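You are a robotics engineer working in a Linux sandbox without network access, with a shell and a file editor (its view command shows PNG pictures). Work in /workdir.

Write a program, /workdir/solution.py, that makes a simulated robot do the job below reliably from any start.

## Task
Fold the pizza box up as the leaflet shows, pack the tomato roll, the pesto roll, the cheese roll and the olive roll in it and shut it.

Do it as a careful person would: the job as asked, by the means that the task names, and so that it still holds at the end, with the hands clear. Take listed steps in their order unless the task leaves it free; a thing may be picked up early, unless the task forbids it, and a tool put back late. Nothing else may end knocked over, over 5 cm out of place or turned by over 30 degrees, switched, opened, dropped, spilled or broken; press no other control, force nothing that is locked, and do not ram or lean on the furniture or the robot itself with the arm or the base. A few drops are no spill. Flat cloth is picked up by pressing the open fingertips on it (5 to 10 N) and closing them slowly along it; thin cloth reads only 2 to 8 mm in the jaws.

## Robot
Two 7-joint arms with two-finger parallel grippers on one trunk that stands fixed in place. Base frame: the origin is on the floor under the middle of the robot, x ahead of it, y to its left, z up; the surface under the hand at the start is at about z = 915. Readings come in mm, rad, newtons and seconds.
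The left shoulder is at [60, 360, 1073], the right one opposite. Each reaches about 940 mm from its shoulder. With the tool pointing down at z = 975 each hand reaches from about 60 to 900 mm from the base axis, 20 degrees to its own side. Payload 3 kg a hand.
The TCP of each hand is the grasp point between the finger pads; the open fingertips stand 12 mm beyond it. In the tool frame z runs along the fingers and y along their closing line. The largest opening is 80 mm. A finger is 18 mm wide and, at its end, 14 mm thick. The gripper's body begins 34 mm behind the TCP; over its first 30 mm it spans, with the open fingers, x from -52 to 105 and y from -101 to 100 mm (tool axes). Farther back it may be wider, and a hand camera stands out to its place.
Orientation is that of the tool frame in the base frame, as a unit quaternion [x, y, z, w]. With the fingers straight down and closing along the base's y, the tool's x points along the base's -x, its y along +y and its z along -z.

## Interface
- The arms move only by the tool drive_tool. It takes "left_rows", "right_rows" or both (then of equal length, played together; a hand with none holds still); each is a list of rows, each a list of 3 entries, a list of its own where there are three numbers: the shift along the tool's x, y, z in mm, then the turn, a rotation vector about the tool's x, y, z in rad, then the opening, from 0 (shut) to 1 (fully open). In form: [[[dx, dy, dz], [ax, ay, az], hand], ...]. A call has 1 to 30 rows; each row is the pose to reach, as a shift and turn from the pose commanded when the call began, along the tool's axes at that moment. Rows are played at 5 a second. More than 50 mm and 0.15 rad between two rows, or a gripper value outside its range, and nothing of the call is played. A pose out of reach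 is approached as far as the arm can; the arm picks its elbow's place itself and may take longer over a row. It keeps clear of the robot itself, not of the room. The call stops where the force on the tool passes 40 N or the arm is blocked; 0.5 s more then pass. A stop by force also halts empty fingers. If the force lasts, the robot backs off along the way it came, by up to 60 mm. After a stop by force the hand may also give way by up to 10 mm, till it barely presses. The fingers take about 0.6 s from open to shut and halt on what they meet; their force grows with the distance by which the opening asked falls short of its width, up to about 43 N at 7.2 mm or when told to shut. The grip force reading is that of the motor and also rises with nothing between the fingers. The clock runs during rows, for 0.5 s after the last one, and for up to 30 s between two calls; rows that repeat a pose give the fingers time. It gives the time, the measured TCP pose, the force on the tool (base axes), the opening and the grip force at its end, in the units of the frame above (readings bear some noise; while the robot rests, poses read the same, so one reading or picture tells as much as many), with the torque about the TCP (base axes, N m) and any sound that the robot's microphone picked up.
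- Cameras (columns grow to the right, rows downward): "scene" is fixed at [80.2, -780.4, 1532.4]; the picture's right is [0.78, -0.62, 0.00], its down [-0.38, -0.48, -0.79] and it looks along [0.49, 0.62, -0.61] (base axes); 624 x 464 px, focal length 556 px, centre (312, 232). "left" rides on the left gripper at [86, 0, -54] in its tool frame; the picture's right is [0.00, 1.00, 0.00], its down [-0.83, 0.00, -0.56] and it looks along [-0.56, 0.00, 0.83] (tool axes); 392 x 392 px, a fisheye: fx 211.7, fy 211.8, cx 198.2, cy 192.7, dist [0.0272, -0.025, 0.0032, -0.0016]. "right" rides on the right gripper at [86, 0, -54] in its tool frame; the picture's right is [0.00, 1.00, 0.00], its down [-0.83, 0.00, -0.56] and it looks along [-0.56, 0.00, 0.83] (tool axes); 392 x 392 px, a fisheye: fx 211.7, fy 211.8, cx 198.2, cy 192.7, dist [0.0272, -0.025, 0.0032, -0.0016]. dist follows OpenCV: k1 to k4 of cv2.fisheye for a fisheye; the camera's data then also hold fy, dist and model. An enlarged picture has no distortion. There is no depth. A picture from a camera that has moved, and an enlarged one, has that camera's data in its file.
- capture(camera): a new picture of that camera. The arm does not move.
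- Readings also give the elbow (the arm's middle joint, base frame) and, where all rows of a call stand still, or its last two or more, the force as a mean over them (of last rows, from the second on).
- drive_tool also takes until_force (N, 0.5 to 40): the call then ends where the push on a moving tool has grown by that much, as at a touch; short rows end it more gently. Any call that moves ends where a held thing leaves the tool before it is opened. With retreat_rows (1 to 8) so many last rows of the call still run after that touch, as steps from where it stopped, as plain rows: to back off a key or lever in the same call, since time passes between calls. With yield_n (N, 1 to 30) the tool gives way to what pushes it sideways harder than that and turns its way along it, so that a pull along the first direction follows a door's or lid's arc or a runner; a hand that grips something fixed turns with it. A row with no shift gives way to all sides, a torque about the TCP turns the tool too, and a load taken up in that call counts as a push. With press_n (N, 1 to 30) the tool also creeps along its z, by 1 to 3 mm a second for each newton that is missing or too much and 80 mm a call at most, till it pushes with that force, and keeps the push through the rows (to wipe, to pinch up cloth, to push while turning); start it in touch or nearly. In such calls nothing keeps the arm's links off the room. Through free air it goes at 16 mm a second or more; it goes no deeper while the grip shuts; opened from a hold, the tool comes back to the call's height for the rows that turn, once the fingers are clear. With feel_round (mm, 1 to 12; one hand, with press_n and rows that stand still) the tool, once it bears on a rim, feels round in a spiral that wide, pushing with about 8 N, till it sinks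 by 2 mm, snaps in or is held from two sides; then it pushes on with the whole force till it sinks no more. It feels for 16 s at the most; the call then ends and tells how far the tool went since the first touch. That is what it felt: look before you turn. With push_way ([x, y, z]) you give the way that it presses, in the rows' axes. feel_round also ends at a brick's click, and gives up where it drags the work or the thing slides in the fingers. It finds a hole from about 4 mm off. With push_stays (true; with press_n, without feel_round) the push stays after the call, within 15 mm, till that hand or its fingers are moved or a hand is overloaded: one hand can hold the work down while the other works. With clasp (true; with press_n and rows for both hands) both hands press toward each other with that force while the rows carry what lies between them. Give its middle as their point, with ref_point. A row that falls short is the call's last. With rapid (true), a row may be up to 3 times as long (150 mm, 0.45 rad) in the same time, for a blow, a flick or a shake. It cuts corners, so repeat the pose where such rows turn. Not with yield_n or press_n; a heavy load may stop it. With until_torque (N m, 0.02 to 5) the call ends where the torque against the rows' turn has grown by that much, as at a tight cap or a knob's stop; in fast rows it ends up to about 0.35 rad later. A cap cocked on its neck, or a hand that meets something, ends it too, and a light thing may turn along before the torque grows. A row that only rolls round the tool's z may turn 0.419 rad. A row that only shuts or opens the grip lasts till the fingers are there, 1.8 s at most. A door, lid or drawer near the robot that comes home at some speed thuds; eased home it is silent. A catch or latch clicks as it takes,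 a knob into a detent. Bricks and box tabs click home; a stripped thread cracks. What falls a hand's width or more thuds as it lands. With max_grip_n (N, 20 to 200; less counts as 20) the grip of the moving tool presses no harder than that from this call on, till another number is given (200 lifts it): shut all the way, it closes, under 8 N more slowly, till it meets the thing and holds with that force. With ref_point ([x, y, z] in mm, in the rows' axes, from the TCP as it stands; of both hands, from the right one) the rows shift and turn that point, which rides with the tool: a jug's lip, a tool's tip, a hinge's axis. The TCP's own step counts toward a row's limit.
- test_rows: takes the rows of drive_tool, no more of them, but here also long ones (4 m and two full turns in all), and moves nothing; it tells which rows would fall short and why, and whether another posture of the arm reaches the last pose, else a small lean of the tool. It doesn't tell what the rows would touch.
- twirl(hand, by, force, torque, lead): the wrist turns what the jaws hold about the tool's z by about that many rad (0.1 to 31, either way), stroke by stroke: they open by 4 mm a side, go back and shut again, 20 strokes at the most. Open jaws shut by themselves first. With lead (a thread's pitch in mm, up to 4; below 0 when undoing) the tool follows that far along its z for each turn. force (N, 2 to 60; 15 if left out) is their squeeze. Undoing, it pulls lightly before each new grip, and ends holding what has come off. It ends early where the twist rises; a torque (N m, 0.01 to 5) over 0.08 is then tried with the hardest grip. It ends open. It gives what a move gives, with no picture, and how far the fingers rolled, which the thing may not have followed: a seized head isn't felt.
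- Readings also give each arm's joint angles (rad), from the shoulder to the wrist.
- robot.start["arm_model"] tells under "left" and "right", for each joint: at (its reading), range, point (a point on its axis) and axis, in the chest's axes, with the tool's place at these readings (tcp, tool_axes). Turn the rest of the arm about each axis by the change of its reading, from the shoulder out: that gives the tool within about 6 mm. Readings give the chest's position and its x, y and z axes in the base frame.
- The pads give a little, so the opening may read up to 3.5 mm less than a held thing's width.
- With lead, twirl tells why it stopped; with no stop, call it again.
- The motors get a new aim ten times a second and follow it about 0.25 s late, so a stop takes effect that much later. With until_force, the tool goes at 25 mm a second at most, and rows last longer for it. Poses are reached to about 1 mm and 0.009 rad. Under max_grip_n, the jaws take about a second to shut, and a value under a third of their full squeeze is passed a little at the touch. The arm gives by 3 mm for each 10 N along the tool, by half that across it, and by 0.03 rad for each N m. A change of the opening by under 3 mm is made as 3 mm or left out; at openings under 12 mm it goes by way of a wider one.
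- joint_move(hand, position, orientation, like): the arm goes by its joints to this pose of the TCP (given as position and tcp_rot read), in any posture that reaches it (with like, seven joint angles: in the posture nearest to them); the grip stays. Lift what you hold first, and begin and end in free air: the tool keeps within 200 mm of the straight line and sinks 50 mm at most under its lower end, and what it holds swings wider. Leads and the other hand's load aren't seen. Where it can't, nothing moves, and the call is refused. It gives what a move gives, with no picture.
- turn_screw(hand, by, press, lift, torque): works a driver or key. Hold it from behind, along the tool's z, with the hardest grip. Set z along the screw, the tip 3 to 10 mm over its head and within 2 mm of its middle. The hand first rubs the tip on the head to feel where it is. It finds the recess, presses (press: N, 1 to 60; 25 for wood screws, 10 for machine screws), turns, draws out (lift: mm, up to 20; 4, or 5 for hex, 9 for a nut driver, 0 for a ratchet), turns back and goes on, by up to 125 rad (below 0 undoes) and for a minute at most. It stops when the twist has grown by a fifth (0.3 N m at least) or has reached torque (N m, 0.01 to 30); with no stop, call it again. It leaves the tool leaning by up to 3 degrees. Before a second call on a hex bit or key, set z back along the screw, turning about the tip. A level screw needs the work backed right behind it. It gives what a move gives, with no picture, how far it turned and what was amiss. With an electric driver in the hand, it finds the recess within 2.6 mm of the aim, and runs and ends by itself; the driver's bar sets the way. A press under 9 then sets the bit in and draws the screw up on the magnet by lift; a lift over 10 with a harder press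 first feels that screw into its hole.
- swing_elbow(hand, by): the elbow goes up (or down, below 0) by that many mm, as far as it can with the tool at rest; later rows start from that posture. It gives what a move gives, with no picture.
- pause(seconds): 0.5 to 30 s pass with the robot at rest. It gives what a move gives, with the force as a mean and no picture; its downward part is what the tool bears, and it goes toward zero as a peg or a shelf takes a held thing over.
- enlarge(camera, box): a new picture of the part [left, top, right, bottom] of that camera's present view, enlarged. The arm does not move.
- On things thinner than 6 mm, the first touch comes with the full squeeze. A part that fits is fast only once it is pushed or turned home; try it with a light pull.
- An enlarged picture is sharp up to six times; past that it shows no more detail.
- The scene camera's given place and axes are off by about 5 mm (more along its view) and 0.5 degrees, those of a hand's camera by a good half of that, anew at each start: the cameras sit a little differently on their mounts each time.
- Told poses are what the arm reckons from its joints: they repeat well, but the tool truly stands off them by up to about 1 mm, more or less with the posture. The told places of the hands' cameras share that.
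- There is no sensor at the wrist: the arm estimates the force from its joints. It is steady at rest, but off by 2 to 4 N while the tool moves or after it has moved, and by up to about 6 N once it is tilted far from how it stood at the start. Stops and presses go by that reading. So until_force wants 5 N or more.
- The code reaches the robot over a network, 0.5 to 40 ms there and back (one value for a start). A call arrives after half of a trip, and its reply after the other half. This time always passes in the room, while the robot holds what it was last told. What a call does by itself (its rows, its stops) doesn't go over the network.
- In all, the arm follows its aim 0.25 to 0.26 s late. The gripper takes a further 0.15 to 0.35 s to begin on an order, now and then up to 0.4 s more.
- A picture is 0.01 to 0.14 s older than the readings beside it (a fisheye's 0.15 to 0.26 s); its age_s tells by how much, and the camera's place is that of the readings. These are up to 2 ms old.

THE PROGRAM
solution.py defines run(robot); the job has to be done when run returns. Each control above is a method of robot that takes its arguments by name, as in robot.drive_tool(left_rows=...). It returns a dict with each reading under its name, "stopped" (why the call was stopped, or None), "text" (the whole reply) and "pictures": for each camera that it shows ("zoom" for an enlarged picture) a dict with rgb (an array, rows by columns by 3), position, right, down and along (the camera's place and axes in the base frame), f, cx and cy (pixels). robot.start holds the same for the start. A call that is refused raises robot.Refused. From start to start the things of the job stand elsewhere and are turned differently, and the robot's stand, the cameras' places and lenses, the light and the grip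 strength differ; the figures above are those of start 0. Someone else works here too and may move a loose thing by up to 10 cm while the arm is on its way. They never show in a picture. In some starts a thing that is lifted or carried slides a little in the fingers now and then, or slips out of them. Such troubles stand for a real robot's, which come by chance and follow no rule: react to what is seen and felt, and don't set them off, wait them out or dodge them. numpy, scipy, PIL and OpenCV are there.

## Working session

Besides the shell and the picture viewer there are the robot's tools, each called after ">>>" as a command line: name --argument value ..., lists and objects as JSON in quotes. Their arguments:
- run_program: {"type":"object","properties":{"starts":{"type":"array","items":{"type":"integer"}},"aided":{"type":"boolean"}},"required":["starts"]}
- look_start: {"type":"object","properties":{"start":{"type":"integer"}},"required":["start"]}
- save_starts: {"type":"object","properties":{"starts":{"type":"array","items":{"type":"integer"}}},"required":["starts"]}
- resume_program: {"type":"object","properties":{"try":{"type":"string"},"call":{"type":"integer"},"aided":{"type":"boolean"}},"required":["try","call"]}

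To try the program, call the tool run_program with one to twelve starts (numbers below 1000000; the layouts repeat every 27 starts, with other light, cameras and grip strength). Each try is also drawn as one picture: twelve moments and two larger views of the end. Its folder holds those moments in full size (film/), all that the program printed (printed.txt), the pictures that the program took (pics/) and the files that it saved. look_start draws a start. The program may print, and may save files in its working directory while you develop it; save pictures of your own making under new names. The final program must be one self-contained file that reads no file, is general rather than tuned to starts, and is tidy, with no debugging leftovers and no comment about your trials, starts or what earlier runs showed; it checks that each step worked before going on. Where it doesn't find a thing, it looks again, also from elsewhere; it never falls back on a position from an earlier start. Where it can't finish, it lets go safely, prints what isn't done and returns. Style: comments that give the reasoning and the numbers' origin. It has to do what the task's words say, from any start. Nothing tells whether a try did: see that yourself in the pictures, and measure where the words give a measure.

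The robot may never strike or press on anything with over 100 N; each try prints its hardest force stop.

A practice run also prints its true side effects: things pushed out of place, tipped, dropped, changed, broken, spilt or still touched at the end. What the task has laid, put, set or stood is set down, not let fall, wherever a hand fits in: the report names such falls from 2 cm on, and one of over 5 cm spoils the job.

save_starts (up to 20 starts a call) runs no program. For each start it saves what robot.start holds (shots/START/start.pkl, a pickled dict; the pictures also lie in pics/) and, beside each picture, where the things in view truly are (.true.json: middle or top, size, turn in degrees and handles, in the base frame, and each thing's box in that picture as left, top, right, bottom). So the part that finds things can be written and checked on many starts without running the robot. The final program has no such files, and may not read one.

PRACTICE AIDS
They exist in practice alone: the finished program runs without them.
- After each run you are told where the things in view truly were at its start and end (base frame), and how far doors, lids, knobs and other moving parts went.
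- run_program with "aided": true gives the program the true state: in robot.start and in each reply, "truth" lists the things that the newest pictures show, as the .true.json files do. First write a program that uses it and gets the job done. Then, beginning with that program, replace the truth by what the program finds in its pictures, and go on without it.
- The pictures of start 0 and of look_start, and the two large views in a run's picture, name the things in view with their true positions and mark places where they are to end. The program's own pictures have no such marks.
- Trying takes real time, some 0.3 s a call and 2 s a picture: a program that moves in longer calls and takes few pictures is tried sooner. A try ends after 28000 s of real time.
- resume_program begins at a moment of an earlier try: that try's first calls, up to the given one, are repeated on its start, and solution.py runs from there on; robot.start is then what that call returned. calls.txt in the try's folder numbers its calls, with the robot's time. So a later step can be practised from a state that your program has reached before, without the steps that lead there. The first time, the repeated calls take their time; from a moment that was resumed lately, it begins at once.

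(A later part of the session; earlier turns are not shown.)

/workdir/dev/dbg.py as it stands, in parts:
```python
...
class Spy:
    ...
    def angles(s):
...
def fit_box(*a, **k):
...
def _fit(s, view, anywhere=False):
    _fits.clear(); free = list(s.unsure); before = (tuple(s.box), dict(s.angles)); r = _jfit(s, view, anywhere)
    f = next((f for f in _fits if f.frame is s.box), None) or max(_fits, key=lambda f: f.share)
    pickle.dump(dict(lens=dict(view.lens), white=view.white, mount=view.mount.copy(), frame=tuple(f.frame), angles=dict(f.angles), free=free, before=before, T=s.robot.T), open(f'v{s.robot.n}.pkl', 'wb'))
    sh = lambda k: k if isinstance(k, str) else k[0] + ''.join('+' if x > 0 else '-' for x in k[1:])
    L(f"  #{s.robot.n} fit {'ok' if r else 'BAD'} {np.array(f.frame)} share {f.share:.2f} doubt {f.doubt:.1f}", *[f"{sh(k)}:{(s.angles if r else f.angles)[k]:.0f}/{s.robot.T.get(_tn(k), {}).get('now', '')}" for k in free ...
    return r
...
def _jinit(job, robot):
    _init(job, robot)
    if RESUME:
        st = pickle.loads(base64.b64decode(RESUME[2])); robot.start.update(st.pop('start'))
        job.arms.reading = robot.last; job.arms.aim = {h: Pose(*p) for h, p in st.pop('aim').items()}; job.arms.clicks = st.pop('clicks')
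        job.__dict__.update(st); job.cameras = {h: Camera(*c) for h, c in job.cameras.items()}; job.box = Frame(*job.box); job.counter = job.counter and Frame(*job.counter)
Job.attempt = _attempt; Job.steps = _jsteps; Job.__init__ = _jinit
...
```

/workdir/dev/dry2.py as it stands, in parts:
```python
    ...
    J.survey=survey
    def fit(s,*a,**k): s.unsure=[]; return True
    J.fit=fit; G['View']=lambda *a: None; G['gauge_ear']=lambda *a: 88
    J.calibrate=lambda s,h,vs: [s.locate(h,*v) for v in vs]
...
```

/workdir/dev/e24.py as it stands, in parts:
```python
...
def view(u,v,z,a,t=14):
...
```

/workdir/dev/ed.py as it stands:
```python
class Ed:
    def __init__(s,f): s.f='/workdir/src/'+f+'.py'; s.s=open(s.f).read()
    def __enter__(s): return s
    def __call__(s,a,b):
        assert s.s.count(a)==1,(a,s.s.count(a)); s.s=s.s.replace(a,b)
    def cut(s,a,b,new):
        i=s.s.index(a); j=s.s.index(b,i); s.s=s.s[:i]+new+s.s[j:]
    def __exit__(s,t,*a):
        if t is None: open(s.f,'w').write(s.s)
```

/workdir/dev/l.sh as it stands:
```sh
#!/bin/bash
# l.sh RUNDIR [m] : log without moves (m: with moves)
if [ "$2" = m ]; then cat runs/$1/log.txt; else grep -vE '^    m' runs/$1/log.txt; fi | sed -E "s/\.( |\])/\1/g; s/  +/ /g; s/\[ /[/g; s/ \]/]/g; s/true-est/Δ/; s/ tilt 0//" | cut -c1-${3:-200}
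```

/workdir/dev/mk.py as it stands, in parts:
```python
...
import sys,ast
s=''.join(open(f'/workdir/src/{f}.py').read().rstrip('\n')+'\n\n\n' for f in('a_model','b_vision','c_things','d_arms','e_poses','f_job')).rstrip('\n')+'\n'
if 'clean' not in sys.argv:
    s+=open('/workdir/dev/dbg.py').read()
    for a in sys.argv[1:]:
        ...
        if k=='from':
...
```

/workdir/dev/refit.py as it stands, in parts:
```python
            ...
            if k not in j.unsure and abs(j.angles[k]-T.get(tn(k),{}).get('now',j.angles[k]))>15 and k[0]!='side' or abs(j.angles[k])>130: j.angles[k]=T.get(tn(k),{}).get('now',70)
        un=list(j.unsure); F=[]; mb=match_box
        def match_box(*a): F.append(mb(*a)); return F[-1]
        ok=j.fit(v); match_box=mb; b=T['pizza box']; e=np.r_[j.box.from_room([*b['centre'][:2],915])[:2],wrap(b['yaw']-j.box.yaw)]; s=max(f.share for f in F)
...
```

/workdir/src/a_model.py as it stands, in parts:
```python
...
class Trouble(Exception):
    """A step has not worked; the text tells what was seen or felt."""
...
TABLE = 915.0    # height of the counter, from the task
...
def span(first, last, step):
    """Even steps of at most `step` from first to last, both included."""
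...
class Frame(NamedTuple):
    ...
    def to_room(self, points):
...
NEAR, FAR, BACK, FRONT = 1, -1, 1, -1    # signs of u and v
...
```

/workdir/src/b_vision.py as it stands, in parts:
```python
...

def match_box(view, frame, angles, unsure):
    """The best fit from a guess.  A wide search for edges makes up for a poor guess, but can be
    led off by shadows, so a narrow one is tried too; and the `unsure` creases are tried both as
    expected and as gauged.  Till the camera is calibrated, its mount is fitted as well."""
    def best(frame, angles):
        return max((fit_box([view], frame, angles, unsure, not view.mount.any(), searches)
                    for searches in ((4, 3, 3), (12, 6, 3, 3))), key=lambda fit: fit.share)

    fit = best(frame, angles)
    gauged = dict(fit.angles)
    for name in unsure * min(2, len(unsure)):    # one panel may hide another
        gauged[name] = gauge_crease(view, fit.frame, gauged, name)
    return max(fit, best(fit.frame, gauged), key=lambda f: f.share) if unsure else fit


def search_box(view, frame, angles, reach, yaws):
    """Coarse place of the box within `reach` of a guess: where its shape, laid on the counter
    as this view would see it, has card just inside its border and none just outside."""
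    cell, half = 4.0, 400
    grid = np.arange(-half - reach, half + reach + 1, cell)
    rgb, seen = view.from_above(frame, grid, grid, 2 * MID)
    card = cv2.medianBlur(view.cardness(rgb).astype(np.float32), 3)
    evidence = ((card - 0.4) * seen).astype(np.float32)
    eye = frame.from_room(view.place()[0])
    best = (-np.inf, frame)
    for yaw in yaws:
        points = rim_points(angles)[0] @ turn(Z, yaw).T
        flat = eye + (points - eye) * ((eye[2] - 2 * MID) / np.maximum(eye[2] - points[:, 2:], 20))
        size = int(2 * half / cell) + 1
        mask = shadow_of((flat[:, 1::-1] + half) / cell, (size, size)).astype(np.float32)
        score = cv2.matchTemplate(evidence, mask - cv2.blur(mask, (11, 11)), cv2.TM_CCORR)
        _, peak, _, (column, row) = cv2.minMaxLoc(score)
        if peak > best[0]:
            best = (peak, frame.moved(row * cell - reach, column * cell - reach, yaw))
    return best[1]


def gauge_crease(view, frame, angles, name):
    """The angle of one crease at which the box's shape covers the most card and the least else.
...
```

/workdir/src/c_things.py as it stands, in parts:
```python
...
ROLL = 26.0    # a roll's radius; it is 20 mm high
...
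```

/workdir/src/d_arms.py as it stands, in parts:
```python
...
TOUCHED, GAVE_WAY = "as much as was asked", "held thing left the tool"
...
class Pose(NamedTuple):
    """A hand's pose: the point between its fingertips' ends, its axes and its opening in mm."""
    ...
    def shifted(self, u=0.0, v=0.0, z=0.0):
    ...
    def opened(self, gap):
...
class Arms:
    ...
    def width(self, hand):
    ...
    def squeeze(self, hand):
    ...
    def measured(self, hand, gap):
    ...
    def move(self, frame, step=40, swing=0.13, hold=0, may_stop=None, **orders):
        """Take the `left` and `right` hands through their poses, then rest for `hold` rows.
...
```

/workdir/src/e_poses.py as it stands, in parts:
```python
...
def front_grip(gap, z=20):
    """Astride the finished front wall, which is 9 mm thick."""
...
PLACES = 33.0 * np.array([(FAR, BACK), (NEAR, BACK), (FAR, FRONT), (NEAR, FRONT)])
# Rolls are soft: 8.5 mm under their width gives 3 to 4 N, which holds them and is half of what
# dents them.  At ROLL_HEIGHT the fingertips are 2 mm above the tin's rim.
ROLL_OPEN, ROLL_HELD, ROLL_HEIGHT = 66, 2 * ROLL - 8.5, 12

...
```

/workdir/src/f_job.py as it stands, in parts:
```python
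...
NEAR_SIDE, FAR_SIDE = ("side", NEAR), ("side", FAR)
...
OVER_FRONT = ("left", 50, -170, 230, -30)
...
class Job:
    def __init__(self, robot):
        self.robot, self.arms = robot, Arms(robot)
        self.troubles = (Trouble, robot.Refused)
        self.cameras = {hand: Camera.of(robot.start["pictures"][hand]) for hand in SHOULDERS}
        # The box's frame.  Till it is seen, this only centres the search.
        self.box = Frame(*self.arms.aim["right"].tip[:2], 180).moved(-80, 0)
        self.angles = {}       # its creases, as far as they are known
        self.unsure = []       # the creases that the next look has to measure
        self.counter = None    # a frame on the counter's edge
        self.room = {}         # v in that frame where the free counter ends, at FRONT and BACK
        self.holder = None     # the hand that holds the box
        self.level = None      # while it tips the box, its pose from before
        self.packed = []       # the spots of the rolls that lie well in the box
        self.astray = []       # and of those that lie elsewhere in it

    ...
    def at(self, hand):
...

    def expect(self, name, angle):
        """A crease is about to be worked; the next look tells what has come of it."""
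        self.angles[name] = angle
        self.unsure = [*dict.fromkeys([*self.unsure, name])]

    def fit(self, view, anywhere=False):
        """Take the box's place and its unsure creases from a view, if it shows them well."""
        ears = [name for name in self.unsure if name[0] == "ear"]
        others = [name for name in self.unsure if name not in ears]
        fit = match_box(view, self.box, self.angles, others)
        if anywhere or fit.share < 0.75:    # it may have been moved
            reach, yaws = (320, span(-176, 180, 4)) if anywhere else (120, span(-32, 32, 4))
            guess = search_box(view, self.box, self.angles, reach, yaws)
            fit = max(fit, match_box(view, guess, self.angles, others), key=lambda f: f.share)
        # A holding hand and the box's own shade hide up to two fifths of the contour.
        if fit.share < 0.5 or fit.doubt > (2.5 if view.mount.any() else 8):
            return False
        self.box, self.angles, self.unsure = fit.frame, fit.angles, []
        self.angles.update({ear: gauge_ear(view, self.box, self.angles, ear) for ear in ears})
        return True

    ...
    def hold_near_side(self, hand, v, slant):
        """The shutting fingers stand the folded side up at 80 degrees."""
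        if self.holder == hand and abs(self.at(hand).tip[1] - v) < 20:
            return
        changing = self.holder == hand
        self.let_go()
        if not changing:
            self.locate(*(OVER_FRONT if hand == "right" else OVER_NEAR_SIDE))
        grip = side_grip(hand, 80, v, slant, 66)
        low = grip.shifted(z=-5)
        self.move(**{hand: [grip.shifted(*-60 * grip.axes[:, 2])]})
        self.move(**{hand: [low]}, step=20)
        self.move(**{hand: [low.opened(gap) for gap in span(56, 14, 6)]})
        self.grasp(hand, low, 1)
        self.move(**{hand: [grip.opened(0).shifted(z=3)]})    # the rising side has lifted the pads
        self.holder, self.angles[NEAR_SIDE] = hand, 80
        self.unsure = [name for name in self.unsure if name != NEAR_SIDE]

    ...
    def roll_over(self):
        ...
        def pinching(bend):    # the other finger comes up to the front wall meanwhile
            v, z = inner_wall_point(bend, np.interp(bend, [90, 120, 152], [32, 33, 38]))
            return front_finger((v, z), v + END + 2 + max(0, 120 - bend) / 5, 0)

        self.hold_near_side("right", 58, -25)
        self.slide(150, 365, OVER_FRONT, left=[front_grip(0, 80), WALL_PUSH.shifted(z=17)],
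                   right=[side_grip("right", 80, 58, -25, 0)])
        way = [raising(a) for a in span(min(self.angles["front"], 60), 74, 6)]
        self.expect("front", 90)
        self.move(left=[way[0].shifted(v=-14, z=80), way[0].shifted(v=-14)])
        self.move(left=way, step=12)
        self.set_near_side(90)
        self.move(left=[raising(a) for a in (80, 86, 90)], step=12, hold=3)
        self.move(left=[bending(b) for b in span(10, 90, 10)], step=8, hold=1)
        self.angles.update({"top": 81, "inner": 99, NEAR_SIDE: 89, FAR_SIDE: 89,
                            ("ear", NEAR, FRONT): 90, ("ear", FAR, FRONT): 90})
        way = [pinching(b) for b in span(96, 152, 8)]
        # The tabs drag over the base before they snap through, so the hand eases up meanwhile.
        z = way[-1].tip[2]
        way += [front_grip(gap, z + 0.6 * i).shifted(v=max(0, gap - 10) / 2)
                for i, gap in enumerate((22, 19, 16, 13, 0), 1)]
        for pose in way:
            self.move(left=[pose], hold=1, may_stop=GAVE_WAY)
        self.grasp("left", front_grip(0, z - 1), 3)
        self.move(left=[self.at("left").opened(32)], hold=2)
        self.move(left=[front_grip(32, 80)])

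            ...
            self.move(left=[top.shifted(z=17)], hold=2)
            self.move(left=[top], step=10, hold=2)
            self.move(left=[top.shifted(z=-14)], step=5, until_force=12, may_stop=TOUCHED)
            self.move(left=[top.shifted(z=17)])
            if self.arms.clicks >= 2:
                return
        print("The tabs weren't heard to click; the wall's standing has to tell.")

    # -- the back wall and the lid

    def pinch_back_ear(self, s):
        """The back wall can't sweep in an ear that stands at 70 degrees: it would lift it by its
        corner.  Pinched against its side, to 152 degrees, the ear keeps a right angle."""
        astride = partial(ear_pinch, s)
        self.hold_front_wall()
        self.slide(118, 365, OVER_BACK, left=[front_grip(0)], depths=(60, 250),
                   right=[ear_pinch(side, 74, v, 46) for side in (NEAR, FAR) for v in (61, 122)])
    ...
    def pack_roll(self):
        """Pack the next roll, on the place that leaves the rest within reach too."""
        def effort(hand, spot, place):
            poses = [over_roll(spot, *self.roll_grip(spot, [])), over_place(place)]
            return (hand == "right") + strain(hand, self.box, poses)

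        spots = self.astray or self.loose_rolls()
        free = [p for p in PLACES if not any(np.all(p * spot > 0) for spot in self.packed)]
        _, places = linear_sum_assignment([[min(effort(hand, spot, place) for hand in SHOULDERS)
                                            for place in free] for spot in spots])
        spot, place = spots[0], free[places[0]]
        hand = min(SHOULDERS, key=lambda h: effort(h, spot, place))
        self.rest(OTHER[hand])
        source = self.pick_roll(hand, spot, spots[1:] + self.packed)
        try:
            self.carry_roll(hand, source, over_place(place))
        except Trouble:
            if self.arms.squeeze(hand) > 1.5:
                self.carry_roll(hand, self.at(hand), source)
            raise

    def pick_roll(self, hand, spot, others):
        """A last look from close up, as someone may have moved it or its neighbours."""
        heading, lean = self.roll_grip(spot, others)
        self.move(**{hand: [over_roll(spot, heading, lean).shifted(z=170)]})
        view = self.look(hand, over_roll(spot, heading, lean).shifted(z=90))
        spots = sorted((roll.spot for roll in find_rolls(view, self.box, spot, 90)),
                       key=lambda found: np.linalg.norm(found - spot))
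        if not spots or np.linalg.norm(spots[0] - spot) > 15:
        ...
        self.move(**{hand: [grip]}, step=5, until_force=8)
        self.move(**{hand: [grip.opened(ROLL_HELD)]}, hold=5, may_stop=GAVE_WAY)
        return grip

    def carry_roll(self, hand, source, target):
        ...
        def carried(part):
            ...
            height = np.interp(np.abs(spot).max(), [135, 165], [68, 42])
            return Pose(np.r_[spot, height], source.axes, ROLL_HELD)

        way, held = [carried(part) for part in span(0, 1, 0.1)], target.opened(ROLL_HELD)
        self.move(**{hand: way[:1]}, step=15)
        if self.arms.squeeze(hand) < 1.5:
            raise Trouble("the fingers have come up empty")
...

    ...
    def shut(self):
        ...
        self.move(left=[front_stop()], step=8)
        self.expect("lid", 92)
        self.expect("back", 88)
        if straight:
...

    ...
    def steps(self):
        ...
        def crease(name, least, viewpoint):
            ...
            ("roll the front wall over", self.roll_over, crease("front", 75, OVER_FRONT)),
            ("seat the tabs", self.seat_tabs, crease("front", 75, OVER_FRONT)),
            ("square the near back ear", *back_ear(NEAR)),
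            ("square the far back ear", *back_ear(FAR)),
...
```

>>> resume_program --try "054_start7" --call 267

```text
start 7: the program ran to its end; ended at 797 s after 257 calls; force stops 0; side effects: none; picture: runs/056_start7/film.png
truly, at the start (base frame, mm): pizza box middle [715.0, -87.0, 916.0], turned 150.0 degrees; tomato roll middle [666.0, 263.0, 929.0], turned 92.0 degrees; pizza box inside top [714.0, -88.0, 918.0], turned 150.0 degrees; pesto roll middle [670.0, 179.0, 929.0], turned 162.0 degrees; cheese roll middle [750.0, 267.0, 929.0], turned -128.0 degrees; olive roll middle [754.0, 183.0, 929.0], turned -58.0 degrees; pizza box right back ear middle [562.0, -132.0, 916.0], turned to 0.0 degrees (shut 90.0, open 0.0); pizza box right lid wing middle [514.0, -237.0, 916.0], turned to 0.0 degrees (shut 90.0, open 0.0); pizza box back wall middle [658.0, -187.0, 916.0], turned to -0.0 degrees (shut 90.0, open 0.0); pizza box right side middle [618.0, -32.0, 916.0], turned to 0.0 degrees (shut 90.0, open 0.0); pizza box lid middle [603.0, -284.0, 916.0], turned to 0.0 degrees (shut 90.0, open 0.0); pizza box lid flap middle [551.0, -376.0, 916.0], turned to 0.0 degrees (shut 90.0, open 0.0); pizza box left back ear middle [754.0, -241.0, 916.0], turned to 0.0 degrees (shut 90.0, open 0.0); pizza box left lid wing middle [689.0, -336.0, 916.0], turned to 0.0 degrees (shut 90.0, open 0.0); pizza box right front ear middle [676.0, 70.0, 916.0], turned to -0.0 degrees (shut 90.0, open 0.0); small baking tin middle [710.0, 223.0, 920.0], turned 92.0 degrees
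truly, at the end (base frame, mm): pizza box middle [624.0, -64.0, 916.0], turned -179.0 degrees; tomato roll middle [660.0, -94.0, 928.0], turned 141.0 degrees; pizza box inside top [624.0, -65.0, 918.0], turned -179.0 degrees; pesto roll middle [670.0, 181.0, 929.0], turned 163.0 degrees; cheese roll middle [750.0, 268.0, 929.0], turned -126.0 degrees; olive roll middle [754.0, 184.0, 929.0], turned -57.0 degrees; toaster browning dial middle [835.0, 172.0, 953.0], turned to 100.0 degrees (shut 0.0, open 250.0); toaster cancel button middle [830.0, 232.0, 953.0], slid to -0.0 (shut 0.0, open 2.0); small baking tin middle [710.0, 223.0, 920.0], turned 92.0 degrees; cracker box flap middle [708.0, -560.0, 1125.0], turned to -0.0 degrees (shut 0.0, open 190.0); pizza box lid flap middle [628.0, -337.0, 1061.0], turned to 57.7 degrees (shut 90.0, open 0.0); pizza box wall top middle [623.0, 25.0, 965.0], turned to 80.1 degrees (shut 90.0, open 0.0); toaster middle [970.0, 223.0, 1010.0], turned -81.0 degrees; pizza box front wall middle [623.0, 28.0, 941.0], turned to 89.5 degrees (shut 90.0, open 0.0); kitchen scale tare button middle [826.0, 377.0, 934.0], slid to -0.0 (shut 0.0, open 2.0); pizza box inner wall middle [623.0, 21.0, 942.0], turned to 98.9 degrees (shut 90.0, open 0.0)
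truly, parts that move: pizza box right back ear turns from 90 (shut) to 0 (open) degrees: 0 at the start, 0 to 87.8 on the way, 87.8 at the end; pizza box right lid wing turns from 90 (shut) to 0 (open) degrees: 0 at the start, 0 to 91 on the way, 91 at the end; pizza box back wall turns from 90 (shut) to 0 (open) degrees: -0 at the start, -0 to 34.8 on the way, 34.8 at the end; pizza box right side turns from 90 (shut) to 0 (open) degrees: 0 at the start, 0 to 88.7 on the way, 88.7 at the end; pizza box lid turns from 90 (shut) to 0 (open) degrees: 0 at the start, -0.5 to 0 on the way, -0.5 at the end; pizza box lid flap turns from 90 (shut) to 0 (open) degrees: 0 at the start, 0 to 57.7 on the way, 57.7 at the end; pizza box left back ear turns from 90 (shut) to 0 (open) degrees: 0 at the start, 0 to 85.5 on the way, 85.5 at the end; pizza box left lid wing turns from 90 (shut) to 0 (open) degrees: 0 at the start, 0 to 89.6 on the way, 89.6 at the end
```

```bash
cd /workdir; grep -v '^    m' runs/056_start7/log.txt | cut -c1-250
```

```text
== pack the pesto roll call 268 t 518
  loose [[-46.0, -245.0], [-127.0, -331.0], [-130.0, -248.0]] true []
air 0.6 60.0/0.0 60.0/0.1 60.0/0.1 60.0/0.1 60.0/0.0 60.0/0.0
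air 0.9 60.0/0.0 60.0/0.0 60.0/0.0 60.0/0.0 60.0/0.1 60.0/0.0
air 1.2 60.0/0.2 60.0/0.1 60.0/0.1 60.0/0.0 60.0/0.0 60.0/0.3
air 1.5 60.0/0.1 60.0/0.0 60.0/0.1 60.0/0.0 60.0/0.1 60.0/0.1
air 1.8 60.0/0.0 60.0/0.0 60.0/0.0 60.0/0.2 60.0/0.0 60.0/0.1
air 2.2 60.0/0.1 57.0/0.0 54.0/0.1 51.0/0.0 48.0/0.0 48.0/0.1
air 2.6 60.0/0.0 57.0/0.1 54.0/0.1 51.0/0.0 48.0/0.0 48.0/0.0
air open 40.0/0.0 (0.6, '40.0/0.0') (0.9, '40.0/0.1') (1.2, '40.0/0.1') (1.5, '40.0/0.1') (1.8, '40.0/0.0') (2.2, '43.0/0.1') (2.6, '46.0/0.1')
roll 1.8 54.0/0.0 54.0/0.0 54.0/0.1 54.0/0.1 54.0/0.1 54.0/0.2 54.0/0.0 | 54.0/0.1 54.0/0.0 54.0/0.0 9s
roll 1.8 54.0/0.0 54.0/0.0 54.0/0.0 54.0/0.1 54.0/0.2 54.0/0.0 54.0/0.0 | 54.0/0.1 54.0/0.0 54.0/0.2 9s
roll 1.8 54.0/0.1 54.0/0.0 54.0/0.0 54.0/0.0 54.0/0.1 54.0/0.1 54.0/0.1 | 54.0/0.0 54.0/0.0 54.0/0.1 9s
roll 1.8 55.0/0.1 55.0/0.0 55.0/0.0 55.0/0.0 55.0/0.1 55.0/0.0 55.0/0.1 | 55.0/0.0 55.0/0.0 55.0/0.1 9s
roll 1.8 56.0/0.1 53.0/0.0 50.2/1.4 47.6/1.4! 45.3/2.5! | 45.3/3.4 45.3/3.3 45.3/2.8 7s
roll 1.8 56.3/0.0 53.4/0.0 53.4/0.1 53.4/0.0 53.4/0.0 53.4/0.0 53.4/0.0 | 53.4/0.0 53.4/0.2 53.4/0.0 9s
roll 2.2 53.4/0.0 50.6/0.8 48.0/0.9! 45.6/2.2! 43.6/4.0 | 43.6/4.0 43.6/3.8 43.6/4.0 7s
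roll 2.2 53.6/0.1 50.8/1.4 48.1/1.2! 45.6/1.7! 43.7/3.8 | 43.7/3.9 43.7/3.4 43.7/3.3 7s
roll 2.2 54.7/0.1 51.7/0.1 49.0/1.5! 46.5/2.0! 44.3/2.9! | 44.3/3.0 44.3/3.1 44.3/2.9 7s
roll 2.2 55.3/0.0 52.2/0.0 49.8/1.8 47.3/2.2! 45.0/2.2! 43.2/4.4 | 43.2/4.0 43.2/3.8 43.2/4.4 8s
roll 2.2 55.2/0.1 52.2/0.1 49.5/1.2 46.9/2.1! 44.5/2.6! | 44.7/2.5 44.7/3.0 44.7/3.6 7s
roll 2.2 55.7/0.0 52.7/0.1 50.0/1.2 47.3/1.5! 45.0/2.8! | 45.1/2.4 45.0/2.3 45.1/2.9 7s
roll 1.5 53.0/0.1 53.0/0.1 53.0/0.2 53.0/0.0 53.0/0.1 53.0/0.0 53.0/0.0 | 53.0/0.1 53.0/0.1 53.0/0.1 9s
roll 1.5 54.0/0.2 54.0/0.1 54.0/0.2 54.0/0.1 54.0/0.1 54.0/0.1 54.0/0.1 | 54.0/0.0 54.0/0.1 54.0/0.0 9s
roll 1.5 54.0/0.1 54.0/0.1 54.0/0.1 54.0/0.0 54.0/0.1 54.0/0.1 54.0/0.1 | 54.0/0.1 54.0/0.1 54.0/0.0 9s
roll 1.5 55.0/0.0 55.0/0.0 55.0/0.0 55.0/0.0 55.0/0.0 55.0/0.0 55.0/0.1 | 55.0/0.2 55.0/0.1 55.0/0.1 9s
roll 1.5 55.0/0.1 55.0/0.1 55.0/0.0 55.0/0.1 55.0/0.0 55.0/0.2 55.0/0.0 | 55.0/0.0 55.0/0.1 55.0/0.0 9s
roll 1.5 56.0/0.2 56.0/0.1 56.0/0.0 56.0/0.0 56.0/0.1 56.0/0.0 56.0/0.1 | 56.0/0.0 56.0/0.0 56.0/0.1 9s
  end t 797.3 
```

```bash
cd /workdir; python3 - <<'E'
exec(open('/workdir/dev/ed.py').read())
with Ed('e_poses') as e:
    e('''# Rolls are soft: 8.5 mm under their width gives 3 to 4 N, which holds them and is half of what
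# dents them.  At ROLL_HEIGHT the fingertips are 2 mm above the tin's rim.
ROLL_OPEN, ROLL_HELD, ROLL_HEIGHT = 66, 2 * ROLL - 8.5, 12''','''# Rolls are soft: 6 to 8 mm under their width gives 2.5 to 4 N, which holds them and is half of
# what dents them.  At ROLL_HEIGHT the fingertips are 2 mm above the tin's rim.
ROLL_OPEN, ROLL_HELD, ROLL_HEIGHT = 66, 2 * ROLL - 6.2, 12''')
with Ed('f_job') as e:
    e('''        self.move(**{hand: [grip.opened(ROLL_HELD)]}, hold=5, may_stop=GAVE_WAY)
        return grip
''','''        # Jaws that come to rest 0.8 mm short of their order squeeze with 20 N.  Asked to close by
        # 2.2 mm they close by 3, so in such steps they stay ahead of the order despite the roll.
        gap = 2 * ROLL + 1
        for _ in range(6):
            self.move(**{hand: [grip.opened(gap)]}, hold=2, may_stop=GAVE_WAY)
            if self.arms.width(hand) < ROLL_HELD:
                return grip
            gap = self.arms.width(hand) - 2.2
        raise Trouble("the fingers don't close on the roll")
''')
    e('''            return Pose(np.r_[spot, height], source.axes, ROLL_HELD)

        way, held = [carried(part) for part in span(0, 1, 0.1)], target.opened(ROLL_HELD)
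''','''            return Pose(np.r_[spot, height], source.axes, held.gap)

        held = target.opened(self.arms.width(hand) + 0.5)    # too small a change to be made
        way = [carried(part) for part in span(0, 1, 0.1)]
''')
    e('''if self.arms.squeeze(hand) < 1.5:''','''if self.arms.squeeze(hand) < 1:''')
    e('''if self.arms.squeeze(hand) > 1.5:''','''if self.arms.squeeze(hand) > 1:''')
    e('''np.interp(bend, [90, 120, 152], [32, 33, 38]))''','''np.interp(bend, [90, 120, 154], [32, 34, 43]))''')
    e('''span(96, 152, 8)]''','''span(96, 154, 7.5)]''')
    e('''enumerate((22, 19, 16, 13, 0), 1)]''','''enumerate((22, 19, 16, 13, 0), 1)]''')
E
python3 dev/mk.py from=054_start1:roll+the+front until=square+the+near trace=roll_over,grasp
```

```text
resume 054_start1 call 133
```

>>> resume_program --try "054_start1" --call 133 --aided true

```text
start 1: the program ran to its end; ended at 438 s after 185 calls; force stops 3, the hardest at 46 N; side effects: none; picture: runs/057_start1/film.png
truly, at the start (base frame, mm): pizza box middle [725.0, -241.0, 916.0], turned -167.0 degrees; tomato roll middle [766.0, 122.0, 929.0], turned -95.0 degrees; pizza box inside top [725.0, -242.0, 918.0], turned -167.0 degrees; pesto roll middle [774.0, 206.0, 929.0], turned -25.0 degrees; cheese roll middle [682.0, 130.0, 929.0], turned 45.0 degrees; olive roll middle [690.0, 213.0, 929.0], turned 115.0 degrees; pizza box right front ear middle [591.0, -152.0, 916.0], turned to -0.0 degrees (shut 90.0, open 0.0); pizza box right side middle [617.0, -266.0, 916.0], turned to 0.0 degrees (shut 90.0, open 0.0); small baking tin middle [728.0, 168.0, 920.0], turned -95.0 degrees; pizza box front wall middle [699.0, -128.0, 916.0], turned to -0.0 degrees (shut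 90.0, open 0.0); pizza box wall top middle [692.0, -101.0, 916.0], turned to -0.0 degrees (shut 90.0, open 0.0); pizza box inner wall middle [686.0, -75.0, 916.0], turned to 0.0 degrees (shut 90.0, open 0.0); pizza box right back ear middle [644.0, -378.0, 916.0], turned to 0.0 degrees (shut 90.0, open 0.0); toaster browning dial middle [877.0, 110.0, 953.0], turned to 100.0 degrees (shut 0.0, open 250.0); pizza box left front ear middle [806.0, -101.0, 916.0], turned to -0.0 degrees (shut 90.0, open 0.0); pizza box back wall middle [751.0, -353.0, 916.0], turned to -0.0 degrees (shut 90.0, open 0.0)
truly, at the end (base frame, mm): pizza box middle [687.0, -200.0, 917.0], turned 179.0 degrees; tomato roll middle [766.0, 122.0, 929.0], turned -95.0 degrees; pizza box inside top [687.0, -202.0, 918.0], turned 179.0 degrees; pesto roll middle [774.0, 206.0, 929.0], turned -25.0 degrees; cheese roll middle [682.0, 130.0, 929.0], turned 45.0 degrees; olive roll middle [690.0, 213.0, 929.0], turned 115.0 degrees; cracker box flap middle [758.0, -661.0, 1126.0], turned to 0.7 degrees (shut 0.0, open 190.0); cracker sleeve middle [724.0, -666.0, 1019.0], turned -160.0 degrees; cracker box middle [758.0, -665.0, 1020.0], turned -180.0 degrees; pizza box lid flap middle [682.0, -532.0, 917.0], turned to 0.0 degrees (shut 90.0, open 0.0); sugar box flap middle [723.0, -835.0, 1085.0], turned to -0.0 degrees (shut 0.0, open 190.0); pizza box right lid wing middle [583.0, -428.0, 917.0], turned to 0.1 degrees (shut 90.0, open 0.0); pizza box lid middle [683.0, -426.0, 916.0], turned to 0.1 degrees (shut 90.0, open 0.0); small baking tin middle [728.0, 168.0, 920.0], turned -95.0 degrees; sugar box middle [722.0, -839.0, 1000.0], turned 172.0 degrees; pizza box left lid wing middle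 [784.0, -431.0, 920.0], turned to 11.8 degrees (shut 90.0, open 0.0)
truly, parts that move: pizza box right front ear turns from 90 (shut) to 0 (open) degrees: -0 at the start, -0 to 125.6 on the way, 85.9 at the end; pizza box right side turns from 90 (shut) to 0 (open) degrees: 0 at the start, -0.2 to 97.7 on the way, 60 at the end; pizza box front wall turns from 90 (shut) to 0 (open) degrees: -0 at the start, -0 to 90.7 on the way, 47 at the end; pizza box wall top turns from 90 (shut) to 0 (open) degrees: -0 at the start, -0 to 97.6 on the way, 46.7 at the end; pizza box inner wall turns from 90 (shut) to 0 (open) degrees: 0 at the start, 0 to 109.2 on the way, 51.3 at the end; pizza box right back ear turns from 90 (shut) to 0 (open) degrees: 0 at the start, 0 to 122.5 on the way, 67.4 at the end; toaster browning dial turns from 0 (shut) to 250 (open) degrees: 100 at the start, 100 to 100 on the way, 100 at the end; pizza box left front ear turns from 90 (shut) to 0 (open) degrees: -0 at the start, -0.1 to 130.6 on the way, 75.1 at the end
roll the front wall over: the look shows it undone
roll the front wall over: stopped in row 2 (left hand): the force on the tool passed its limit at 46 N (the readings are from after the stop); the commanded pose is now t
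roll the front wall over: stopped in row 2 (left hand): the force on the tool passed its limit at 46 N (the readings are from after the stop); the commanded pose is now t
roll the front wall over: stopped in row 2 (left hand): the force on the tool passed its limit at 45 N (the readings are from after the stop); the commanded pose is now t
Gave up, as it has failed 4 times.  Not done: roll the front wall over; seat the tabs; square the near back ear; square the far back ear; raise the back wall; fold in the
```

```bash
cd /workdir; cat > dev/ro.sh <<'E'
#!/bin/bash
# compact view of a traced log
bash dev/l.sh $1 m 400 | sed -E 's/STOP stopped in row [0-9]+ \((left|right) hand\): the (held|force)[^[]*/STOP-\2 /; s/ ?[FN]be=[-0-9]+//g; s/ ?(back|lid|flap|[FN]wing)=[-0-9]+//g; s/:[0-9]+ t[0-9]+//' | awk '/^ >/{printf "%s",$0;next}{printf "\n%s",$0}' | tail -n +${2:-1} | cut -c1-190
E
bash dev/ro.sh 057_start1 9 | head -50
```

```text
 m142 set_near_side R [87.6 60.8 28.2] e [0.2 0.7 -0.5] F [1 1.3 1.7] w 2.6 g 30.7 
 m143 roll_over L [30.2 -133.5 93.4] e [0.2 -0.5 0.4] F [-0.8 -1.5 1.2] w 49.9 g 0.1  > front=84 inner=7 Ffe=87 Nfe=89 Nside=89 top=8
 m145 roll_over L [28.7 -81.4 57] e [-1.3 -1.8 1.1] F [-0.6 -4.7 4.4] w 49.1 g 0.0  > front=91 inner=14 Ffe=112 Fside=84 Nfe=90 Nside=88 top=71
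 m147 roll_over L [29.3 -76.6 53.9] e [-0.7 -0.5 1.6] F [-0.8 -2.6 3.6] w 43.7 g 0.1  > front=91 inner=12 Ffe=111 Fside=87 Nfe=90 Nside=89 top=76
 m149 roll_over L [29.1 -75.6 50.4] e [-0.9 -0.4 2.6] F [-0 -3.2 4.6] w 43.7 g 0.0  > front=91 inner=12 Ffe=109 Fside=89 Nfe=90 Nside=89 top=81
 m151 roll_over L [29.2 -73.8 46.1] e [-0.8 0.9 2.9] F [0.5 -2 3.8] w 40.8 g 0.0  > front=91 inner=12 Ffe=105 Fside=91 Nfe=90 Nside=89 top=88
 m153 roll_over L [29.2 -73.5 41.6] e [-0.8 0.9 2.9] F [1.6 -2.3 6] w 40.6 g 0.0  > front=91 inner=14 Ffe=100 Fside=92 Nfe=90 Nside=89 top=92
 m155 roll_over L [29.6 -73.6 40.2] e [-0.4 0.9 6.5] F [2 -2.7 11.9] w 39.0 g 4.6  > front=90 inner=17 Ffe=99 Fside=92 Nfe=90 Nside=89 top=92
 m157 roll_over L [28.9 -74 33.8] e [-1.1 1 5.4] F [-1.4 -0.4 9.5] w 37.7 g 0.1  > front=90 inner=32 Ffe=97 Fside=92 Nfe=90 Nside=89 top=88
 m159 roll_over L [29.3 -75.4 26.5] e [-0.7 0.5 3.4] F [1.6 -2.3 7.8] w 35.1 g 2.0  > front=90 inner=35 Ffe=90 Fside=90 Nfe=90 Nside=90 top=97
 m161 roll_over L [29.3 -76.8 21] e [-0.7 0.5 3] F [0.3 0.1 6.8] w 32.0 g 2.4  > front=90 inner=44 Ffe=90 Fside=90 Nfe=90 Nside=90 top=98
 m163 roll_over L [29.7 -78.8 15.8] e [-0.3 0.1 2.7] F [-0.9 -1.3 5.4] w 28.1 g 3.4  > front=90 inner=54 Ffe=90 Fside=90 Nfe=90 Nside=90 top=97
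 m165 roll_over L [29.4 -81.8 15.4] e [-0.6 0.7 1.7] F [-0.5 -1.2 5.2] w 22.9 g 7.2  > front=90 inner=63 Ffe=90 Fside=90 Nfe=90 Nside=90 top=96
 m167 roll_over L [29.3 -82.7 16.3] e [-0.7 1.3 2] F [-1 -0.7 3.7] w 21.6 g 13.9  > front=89 inner=68 Ffe=90 Fside=89 Nfe=90 Nside=89 top=92
 m169 roll_over L [29.4 -84 17.2] e [-0.6 1.5 2.3] F [-0.3 0.3 4] w 19.5 g 17.2  > front=89 inner=77 Ffe=90 Fside=89 Nfe=90 Nside=89 top=86
 m171 roll_over L [29.5 -85.1 17.6] e [-0.5 1.9 2.1] F [-1.2 2.1 4.3] w 17.4 g 26.1  > front=90 inner=86 Ffe=90 Fside=89 Nfe=90 Nside=89 top=80
 m173 roll_over L [29 -88.4 17.5] e [-1 0.1 1.4] F [0.8 -0 3.7] w 9.1 g 31.1  > front=90 inner=109 Ffe=90 Fside=88 Nfe=90 Nside=89 top=71
 m175 grasp L [29.1 -88.6 17.4] e [-0.9 -0.1 5.3] F [0.2 -1 9.2] w 9.1 g 31.1  > front=90 inner=109 Ffe=90 Fside=88 Nfe=90 Nside=89 top=71
 m177 roll_over L [29 -88.3 18.3] e [-1 0.2 6.2] F [-0.2 1.7 1.3] w 32.2 g 0.6  > front=88 inner=90 Ffe=89 Fside=88 Nfe=90 Nside=89 top=70
 m179 roll_over L [30 -88.2 79.7] e [0 0.3 -0.3] F [-1.4 0.4 0] w 32.0 g 0.0  > front=52 inner=57 Ffe=81 Fside=82 Nfe=86 Nside=88 top=52
 m181 look L [0.1 -143.9 164] e [-0.3 -0.2 0] F [-1.4 -1.2 0.5] w 80.1 g 0.0 
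 #182 fit ok [678 -178.5 180.3] share 0.73 doubt 0.4 front:72/51.4 Δ u 1.1 v 16.5 yaw -0.3 tilt 1 | front=51 inner=57 Ffe=81 Nfe=86 Nside=88 top=52
!! roll the front wall over: the look shows it undone
 at [678 -178.5 180.3] depth 91.0
 m183 roll_over L [29.8 -197.8 79.1] e [-0.2 0.4 -0.2] F [-0.5 0.8 0.2] w 49.9 g 0.1  > front=51 inner=57 Ffe=81 Nfe=86 Nside=88 top=52
 m185 roll_over L [29.6 -161 89.2] e [-0.4 0.2 0.2] F [-0.1 0 0.5] w 49.9 g 0.0  > front=51 inner=57 Ffe=81 Nfe=86 Nside=88 top=52
 m187 set_near_side R [88 76.9 29.3] e [0.2 0.3 0.6] F [-0.8 1.4 1.5] w 2.6 g 30.9 
 m188 roll_over L [29.7 -133.2 93] e [-0.3 -0.2 0] F [-0.2 -1.2 1.8] w 49.9 g 0.1  > front=51 inner=57 Ffe=81 Nfe=86 Nside=89 top=52
 m190 roll_over L [30.6 -78.5 58.1] e [0.6 1 2.2] F [-1.1 2.5 5.1] w 50.2 g 0.6  > front=58 inner=60 Ffe=91 Fside=84 Nfe=88 Nside=90 top=52
 m192 roll_over L [29.7 -75.8 52.8] e [-0.3 0.3 0.5] F [-0.1 0.7 2.2] w 44.2 g 0.1  > front=56 inner=66 Ffe=88 Fside=90 Nfe=88 Nside=90 top=55
 m194 roll_over L [29.9 -74.8 51] e [-0.1 0.5 3.2] F [1.5 -1 6.7] w 43.9 g 0.0  > front=57 inner=67 Ffe=89 Fside=90 Nfe=88 Nside=90 top=54
 m196 roll_over L [29.8 -73.4 50.3] e [-0.2 1.2 7.1] F [3.8 0.4 11.5] w 40.8 g 0.0  > front=58 inner=72 Ffe=90 Fside=90 Nfe=88 Nside=90 top=50
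 m198 roll_over L [29.8 -73.3 50.2] e [-0.2 1.1 11.5] F [5.2 -1.2 18.1] w 40.8 g 0.0  > front=58 inner=72 Ffe=90 Fside=90 Nfe=89 Nside=90 top=50
 m200 roll_over L [29.2 -72.6 50.1] e [-0.8 1.9 16.4] F [4.1 -1 26.8] w 39.5 g 5.0  > front=58 inner=71 Ffe=90 Fside=90 Nfe=89 Nside=90 top=50
 m202 roll_over L [29.2 -72.6 50] e [-0.8 2.4 21.6] F [5.1 -1.2 36.4] w 39.5 g 5.1  > front=58 inner=71 Ffe=90 Fside=90 Nfe=89 Nside=90 top=50
 m204 roll_over L [27.7 -72 50.3] e [-2.3 3.9 27.2] F [-0.4 -0.9 2.4] w 49.4 g 0.9 STOP-force  > front=56 inner=65 Ffe=86 Fside=88 Nfe=88 Nside=90 top=52
!! roll the front wall over: stopped in row 2 (left hand): the force on the tool passed its limit at 46 N (the readings are from after the stop); the commanded pose is now the measured one
 m206 withdraw L [27.7 -72.5 50.1] e [-0 -0.5 -0.2] F [-0.3 -0.5 1.1] w 65.8 g 0.0 
 m207 withdraw L [28 -73.4 100.1] e [0.2 -0.5 -0.2] F [-0.5 -0.9 0.7] w 65.8 g 0.1 
 m208 withdraw L [28.6 -72.7 213.9] e [0.8 0.2 -1.1] F [-0.6 -1.3 -1.4] w 65.8 g 0.1 
 m209 rest L [72.2 -500 265.3] e [2.2 -0 1.3] F [-0.3 0 0.9] w 79.8 g 0.0 
 m210 let_go R [87.1 77.2 27.9] e [0 0.3 0.2] F [-0.7 0.6 2.5] w 33.8 g 0.1 
 m211 let_go R [86.6 102.3 82] e [-0.3 -0.1 -0.1] F [-1.7 0.4 1.2] w 33.8 g 0.1 
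 m212 withdraw R [87 102.1 82.1] e [0.1 -0.3 0] F [-0.8 0.7 1.5] w 49.7 g 0.0 
 m213 withdraw R [86.8 123.1 128] e [0.1 -0.4 0.6] F [-1.6 -0.3 2.1] w 49.7 g 0.1 
 m214 withdraw R [86.2 122.9 214.3] e [-0.5 -0.6 -0.7] F [-0.4 0.6 1.1] w 49.7 g 0.1 
 m215 rest R [69.5 399.2 265.5] e [-0.5 -0.8 1.5] F [-1.4 -0.9 1.8] w 79.8 g 0.1 
 m216 look L [-6.5 -137.7 163.3] e [1.2 0.2 -0.7] F [0.9 0.1 -0.5] w 79.8 g 0.0 
 #217 fit ok [669.8 -174.7 179.9] share 0.59 doubt 0.6 front:70/47.1 Δ u -16.3 v 20.2 yaw 0.1 | front=47 inner=51 Ffe=75 Fside=77 Nfe=86 Nside=60 top=47
 m218 look L [-15.2 -132.2 163.4] e [0.9 0.2 -0.6] F [0 -0.7 -0.3] w 79.8 g 0.1 
```

```bash
cd /workdir; python3 - <<'E'
exec(open('/workdir/dev/ed.py').read())
with Ed('b_vision') as e:
    e.cut('def match_box(','def search_box(','''def match_box(view, frame, angles, unsure):
    """The best fit from a guess.  A wide search for edges makes up for a poor guess, but can be
    led off by shadows, so a narrow one is tried too.  The `unsure` creases are tried as expected,
    at the angles that `unsure` gives for a failed fold, and as gauged.  Till the camera is
    calibrated, its mount is fitted as well."""
    def best(frame, *shapes):
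        return max((fit_box([view], frame, shape, unsure, not view.mount.any(), searches)
                    for shape in shapes for searches in ((4, 3, 3), (12, 6, 3, 3))),
                   key=lambda fit: fit.share)

    if not unsure:
        return best(frame, angles)
    fit = best(frame, angles, {**angles, **unsure})
    gauged = dict(fit.angles)
    for name in [*unsure] * min(2, len(unsure)):    # one panel may hide another
        gauged[name] = gauge_crease(view, fit.frame, gauged, name)
    return max(fit, best(fit.frame, gauged), key=lambda fit: fit.share)


''')
with Ed('f_job') as e:
    e('''        self.unsure = []       # the creases that the next look has to measure''','''        self.unsure = {}       # those that the next look has to measure''')
    e.cut('''    def expect(''','''    def fit(''','''    def expect(self, name, angle, otherwise=None):
        """A crease is about to be worked; the next look tells what has come of it."""
        self.unsure[name] = otherwise or self.angles.get(name, 0)
        self.angles[name] = angle

''')
    e('''        others = [name for name in self.unsure if name not in ears]''','''        others = {name: angle for name, angle in self.unsure.items() if name not in ears}''')
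    e('''fit.frame, fit.angles, []''','''fit.frame, fit.angles, {}''')
    e('''        self.unsure = [name for name in self.unsure if name != NEAR_SIDE]''','''        self.unsure.pop(NEAR_SIDE, None)''')
    e('''[32, 34, 43]''','''[32, 35, 47]''')
    e.cut('''        self.angles.update({"top": 81''','''    # -- the back wall and the lid''','''        self.angles.update({NEAR_SIDE: 89, FAR_SIDE: 89,
                            ("ear", NEAR, FRONT): 90, ("ear", FAR, FRONT): 90})
        for name, angle in ("front", 90), ("top", 80), ("inner", 100):
            self.expect(name, angle, otherwise=50)
        way = [pinching(b) for b in span(96, 154, 7.5)]
        way += [front_grip(gap, way[-1].tip[2]).shifted(v=gap / 2 - 5) for gap in (23, 19)]
        for pose in way:
            self.move(left=[pose], hold=1, may_stop=GAVE_WAY)
        self.seat_tabs()

    def seat_tabs(self):
        z = self.at("left").tip[2]
        for _ in range(6):
            self.move(left=[front_grip(0, z)], hold=8, may_stop=GAVE_WAY)
            if self.arms.clicks >= 2:
                break
            width = self.arms.width("left")
            self.move(left=[front_grip(width + 3.5, z)], hold=2)
            if width < 11.5:
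                self.move(left=[self.at("left")], hold=10, press_n=20)
                z = self.arms.measured("left", 0).tip[2] - TABLE - 5
                self.arms.aim["left"] = self.arms.aim["left"]._replace(tip=self.box.to_room(front_grip(0, z).tip))
        self.move(left=[self.at("left").opened(32)], hold=2)
        self.move(left=[front_grip(32, 80)])

''')
    e('''            ("seat the tabs", self.seat_tabs, crease("front", 75, OVER_FRONT)),
''','')
    e('''        self.expect("front", 90)
        self.move(left=[way[0]''','''        self.expect("front", 50)
        self.move(left=[way[0]''')
    e('''        self.expect("lid", 92)
        self.expect("back", 88)''','''        self.expect("lid", 92, otherwise=50)
        self.expect("back", 88, otherwise=50)''')
with Ed('f_job') as e: e('''squeeze with 20 N.''','''squeeze with 15 N.''')
s=open('/workdir/dev/dbg.py').read()
s=s.replace("job.__dict__.update(st);","job.__dict__.update(st); job.unsure = {k: job.angles[k] for k in job.unsure};"); open('/workdir/dev/dbg.py','w').write(s)
s=open('/workdir/dev/refit.py').read()
s=s.replace("        un=list(j.unsure);","        j.unsure={k:d.get('other',{}).get(k,j.angles[k]) for k in j.unsure}; un=list(j.unsure);"); open('/workdir/dev/refit.py','w').write(s)
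s=open('/workdir/dev/dbg.py').read()
s=s.replace("free = list(s.unsure);","free = list(s.unsure); other = dict(s.unsure);").replace("free=free, before","free=free, other=other, before"); open('/workdir/dev/dbg.py','w').write(s)
s=open('/workdir/dev/dry2.py').read(); s=s.replace("s.unsure=[]","s.unsure={}").replace("; G['gauge_ear']=lambda *a: 88",""); open('/workdir/dev/dry2.py','w').write(s)
E
cat > dev/x2.py <<'E'
TRIES = 1
_ro = Job.roll_over
def _ro2(s):
    s.move(left=[s.at('left')], max_grip_n=24); _ro(s)
Job.roll_over = _ro2
E
python3 dev/mk.py from=054_start1:roll+the+front until=square+the+near trace=roll_over,seat_tabs extra=x2
```

```text
resume 054_start1 call 133
```

>>> resume_program --try "054_start1" --call 133 --aided true

```text
start 1: the program ran to its end; ended at 294 s after 51 calls; force stops 0; side effects: pizza box right side is still touched; picture: runs/058_start1/film.png
truly, at the start (base frame, mm): pizza box middle [725.0, -241.0, 916.0], turned -167.0 degrees; tomato roll middle [766.0, 122.0, 929.0], turned -95.0 degrees; pizza box inside top [725.0, -242.0, 918.0], turned -167.0 degrees; pesto roll middle [774.0, 206.0, 929.0], turned -25.0 degrees; cheese roll middle [682.0, 130.0, 929.0], turned 45.0 degrees; olive roll middle [690.0, 213.0, 929.0], turned 115.0 degrees; pizza box right front ear middle [591.0, -152.0, 916.0], turned to -0.0 degrees (shut 90.0, open 0.0); pizza box right side middle [617.0, -266.0, 916.0], turned to 0.0 degrees (shut 90.0, open 0.0); small baking tin middle [728.0, 168.0, 920.0], turned -95.0 degrees; pizza box front wall middle [699.0, -128.0, 916.0], turned to -0.0 degrees (shut 90.0, open 0.0); pizza box wall top middle [692.0, -101.0, 916.0], turned to -0.0 degrees (shut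 90.0, open 0.0); pizza box inner wall middle [686.0, -75.0, 916.0], turned to 0.0 degrees (shut 90.0, open 0.0); pizza box right back ear middle [644.0, -378.0, 916.0], turned to 0.0 degrees (shut 90.0, open 0.0); toaster browning dial middle [877.0, 110.0, 953.0], turned to 100.0 degrees (shut 0.0, open 250.0); pizza box left front ear middle [806.0, -101.0, 916.0], turned to -0.0 degrees (shut 90.0, open 0.0); pizza box back wall middle [751.0, -353.0, 916.0], turned to -0.0 degrees (shut 90.0, open 0.0)
truly, at the end (base frame, mm): pizza box middle [677.0, -195.0, 917.0], turned 180.0 degrees; tomato roll middle [766.0, 122.0, 929.0], turned -95.0 degrees; pizza box inside top [677.0, -197.0, 919.0], turned 180.0 degrees; pesto roll middle [774.0, 206.0, 929.0], turned -25.0 degrees; cheese roll middle [682.0, 130.0, 929.0], turned 45.0 degrees; olive roll middle [690.0, 213.0, 929.0], turned 115.0 degrees; pizza box right back ear middle [615.0, -293.0, 943.0], turned to 67.5 degrees (shut 90.0, open 0.0); pizza box right side middle [590.0, -195.0, 942.0], turned to 89.2 degrees (shut 90.0, open 0.0); pizza box back wall middle [677.0, -311.0, 918.0], turned to -0.5 degrees (shut 90.0, open 0.0); pizza box wall top middle [677.0, -106.0, 965.0], turned to 90.2 degrees (shut 90.0, open 0.0); pizza box left back ear middle [739.0, -293.0, 942.0], turned to 68.2 degrees (shut 90.0, open 0.0); pizza box front wall middle [677.0, -103.0, 941.0], turned to 89.4 degrees (shut 90.0, open 0.0); pizza box inner wall middle [677.0, -110.0, 941.0], turned to 89.0 degrees (shut 90.0, open 0.0); pizza box right lid wing middle [576.0, -425.0, 918.0], turned to 0.1 degrees (shut 90.0, open 0.0); pizza box lid middle [677.0, -421.0, 917.0], turned to -0.0 degrees (shut 90.0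, open 0.0); pizza box left side middle [764.0, -195.0, 941.0], turned to 89.2 degrees (shut 90.0, open 0.0)
truly, parts that move: pizza box right front ear turns from 90 (shut) to 0 (open) degrees: -0 at the start, -0 to 90.2 on the way, 89.6 at the end; pizza box right side turns from 90 (shut) to 0 (open) degrees: 0 at the start, 0 to 90 on the way, 89.2 at the end; pizza box front wall turns from 90 (shut) to 0 (open) degrees: -0 at the start, -0 to 90.6 on the way, 89.4 at the end; pizza box wall top turns from 90 (shut) to 0 (open) degrees: -0 at the start, -0 to 97.6 on the way, 90.2 at the end; pizza box inner wall turns from 90 (shut) to 0 (open) degrees: 0 at the start, 0 to 108.6 on the way, 89 at the end; pizza box right back ear turns from 90 (shut) to 0 (open) degrees: 0 at the start, 0 to 67.6 on the way, 67.5 at the end; toaster browning dial turns from 0 (shut) to 250 (open) degrees: 100 at the start, 100 to 100 on the way, 100 at the end; pizza box left front ear turns from 90 (shut) to 0 (open) degrees: -0 at the start, -0 to 109.7 on the way, 89.6 at the end
```

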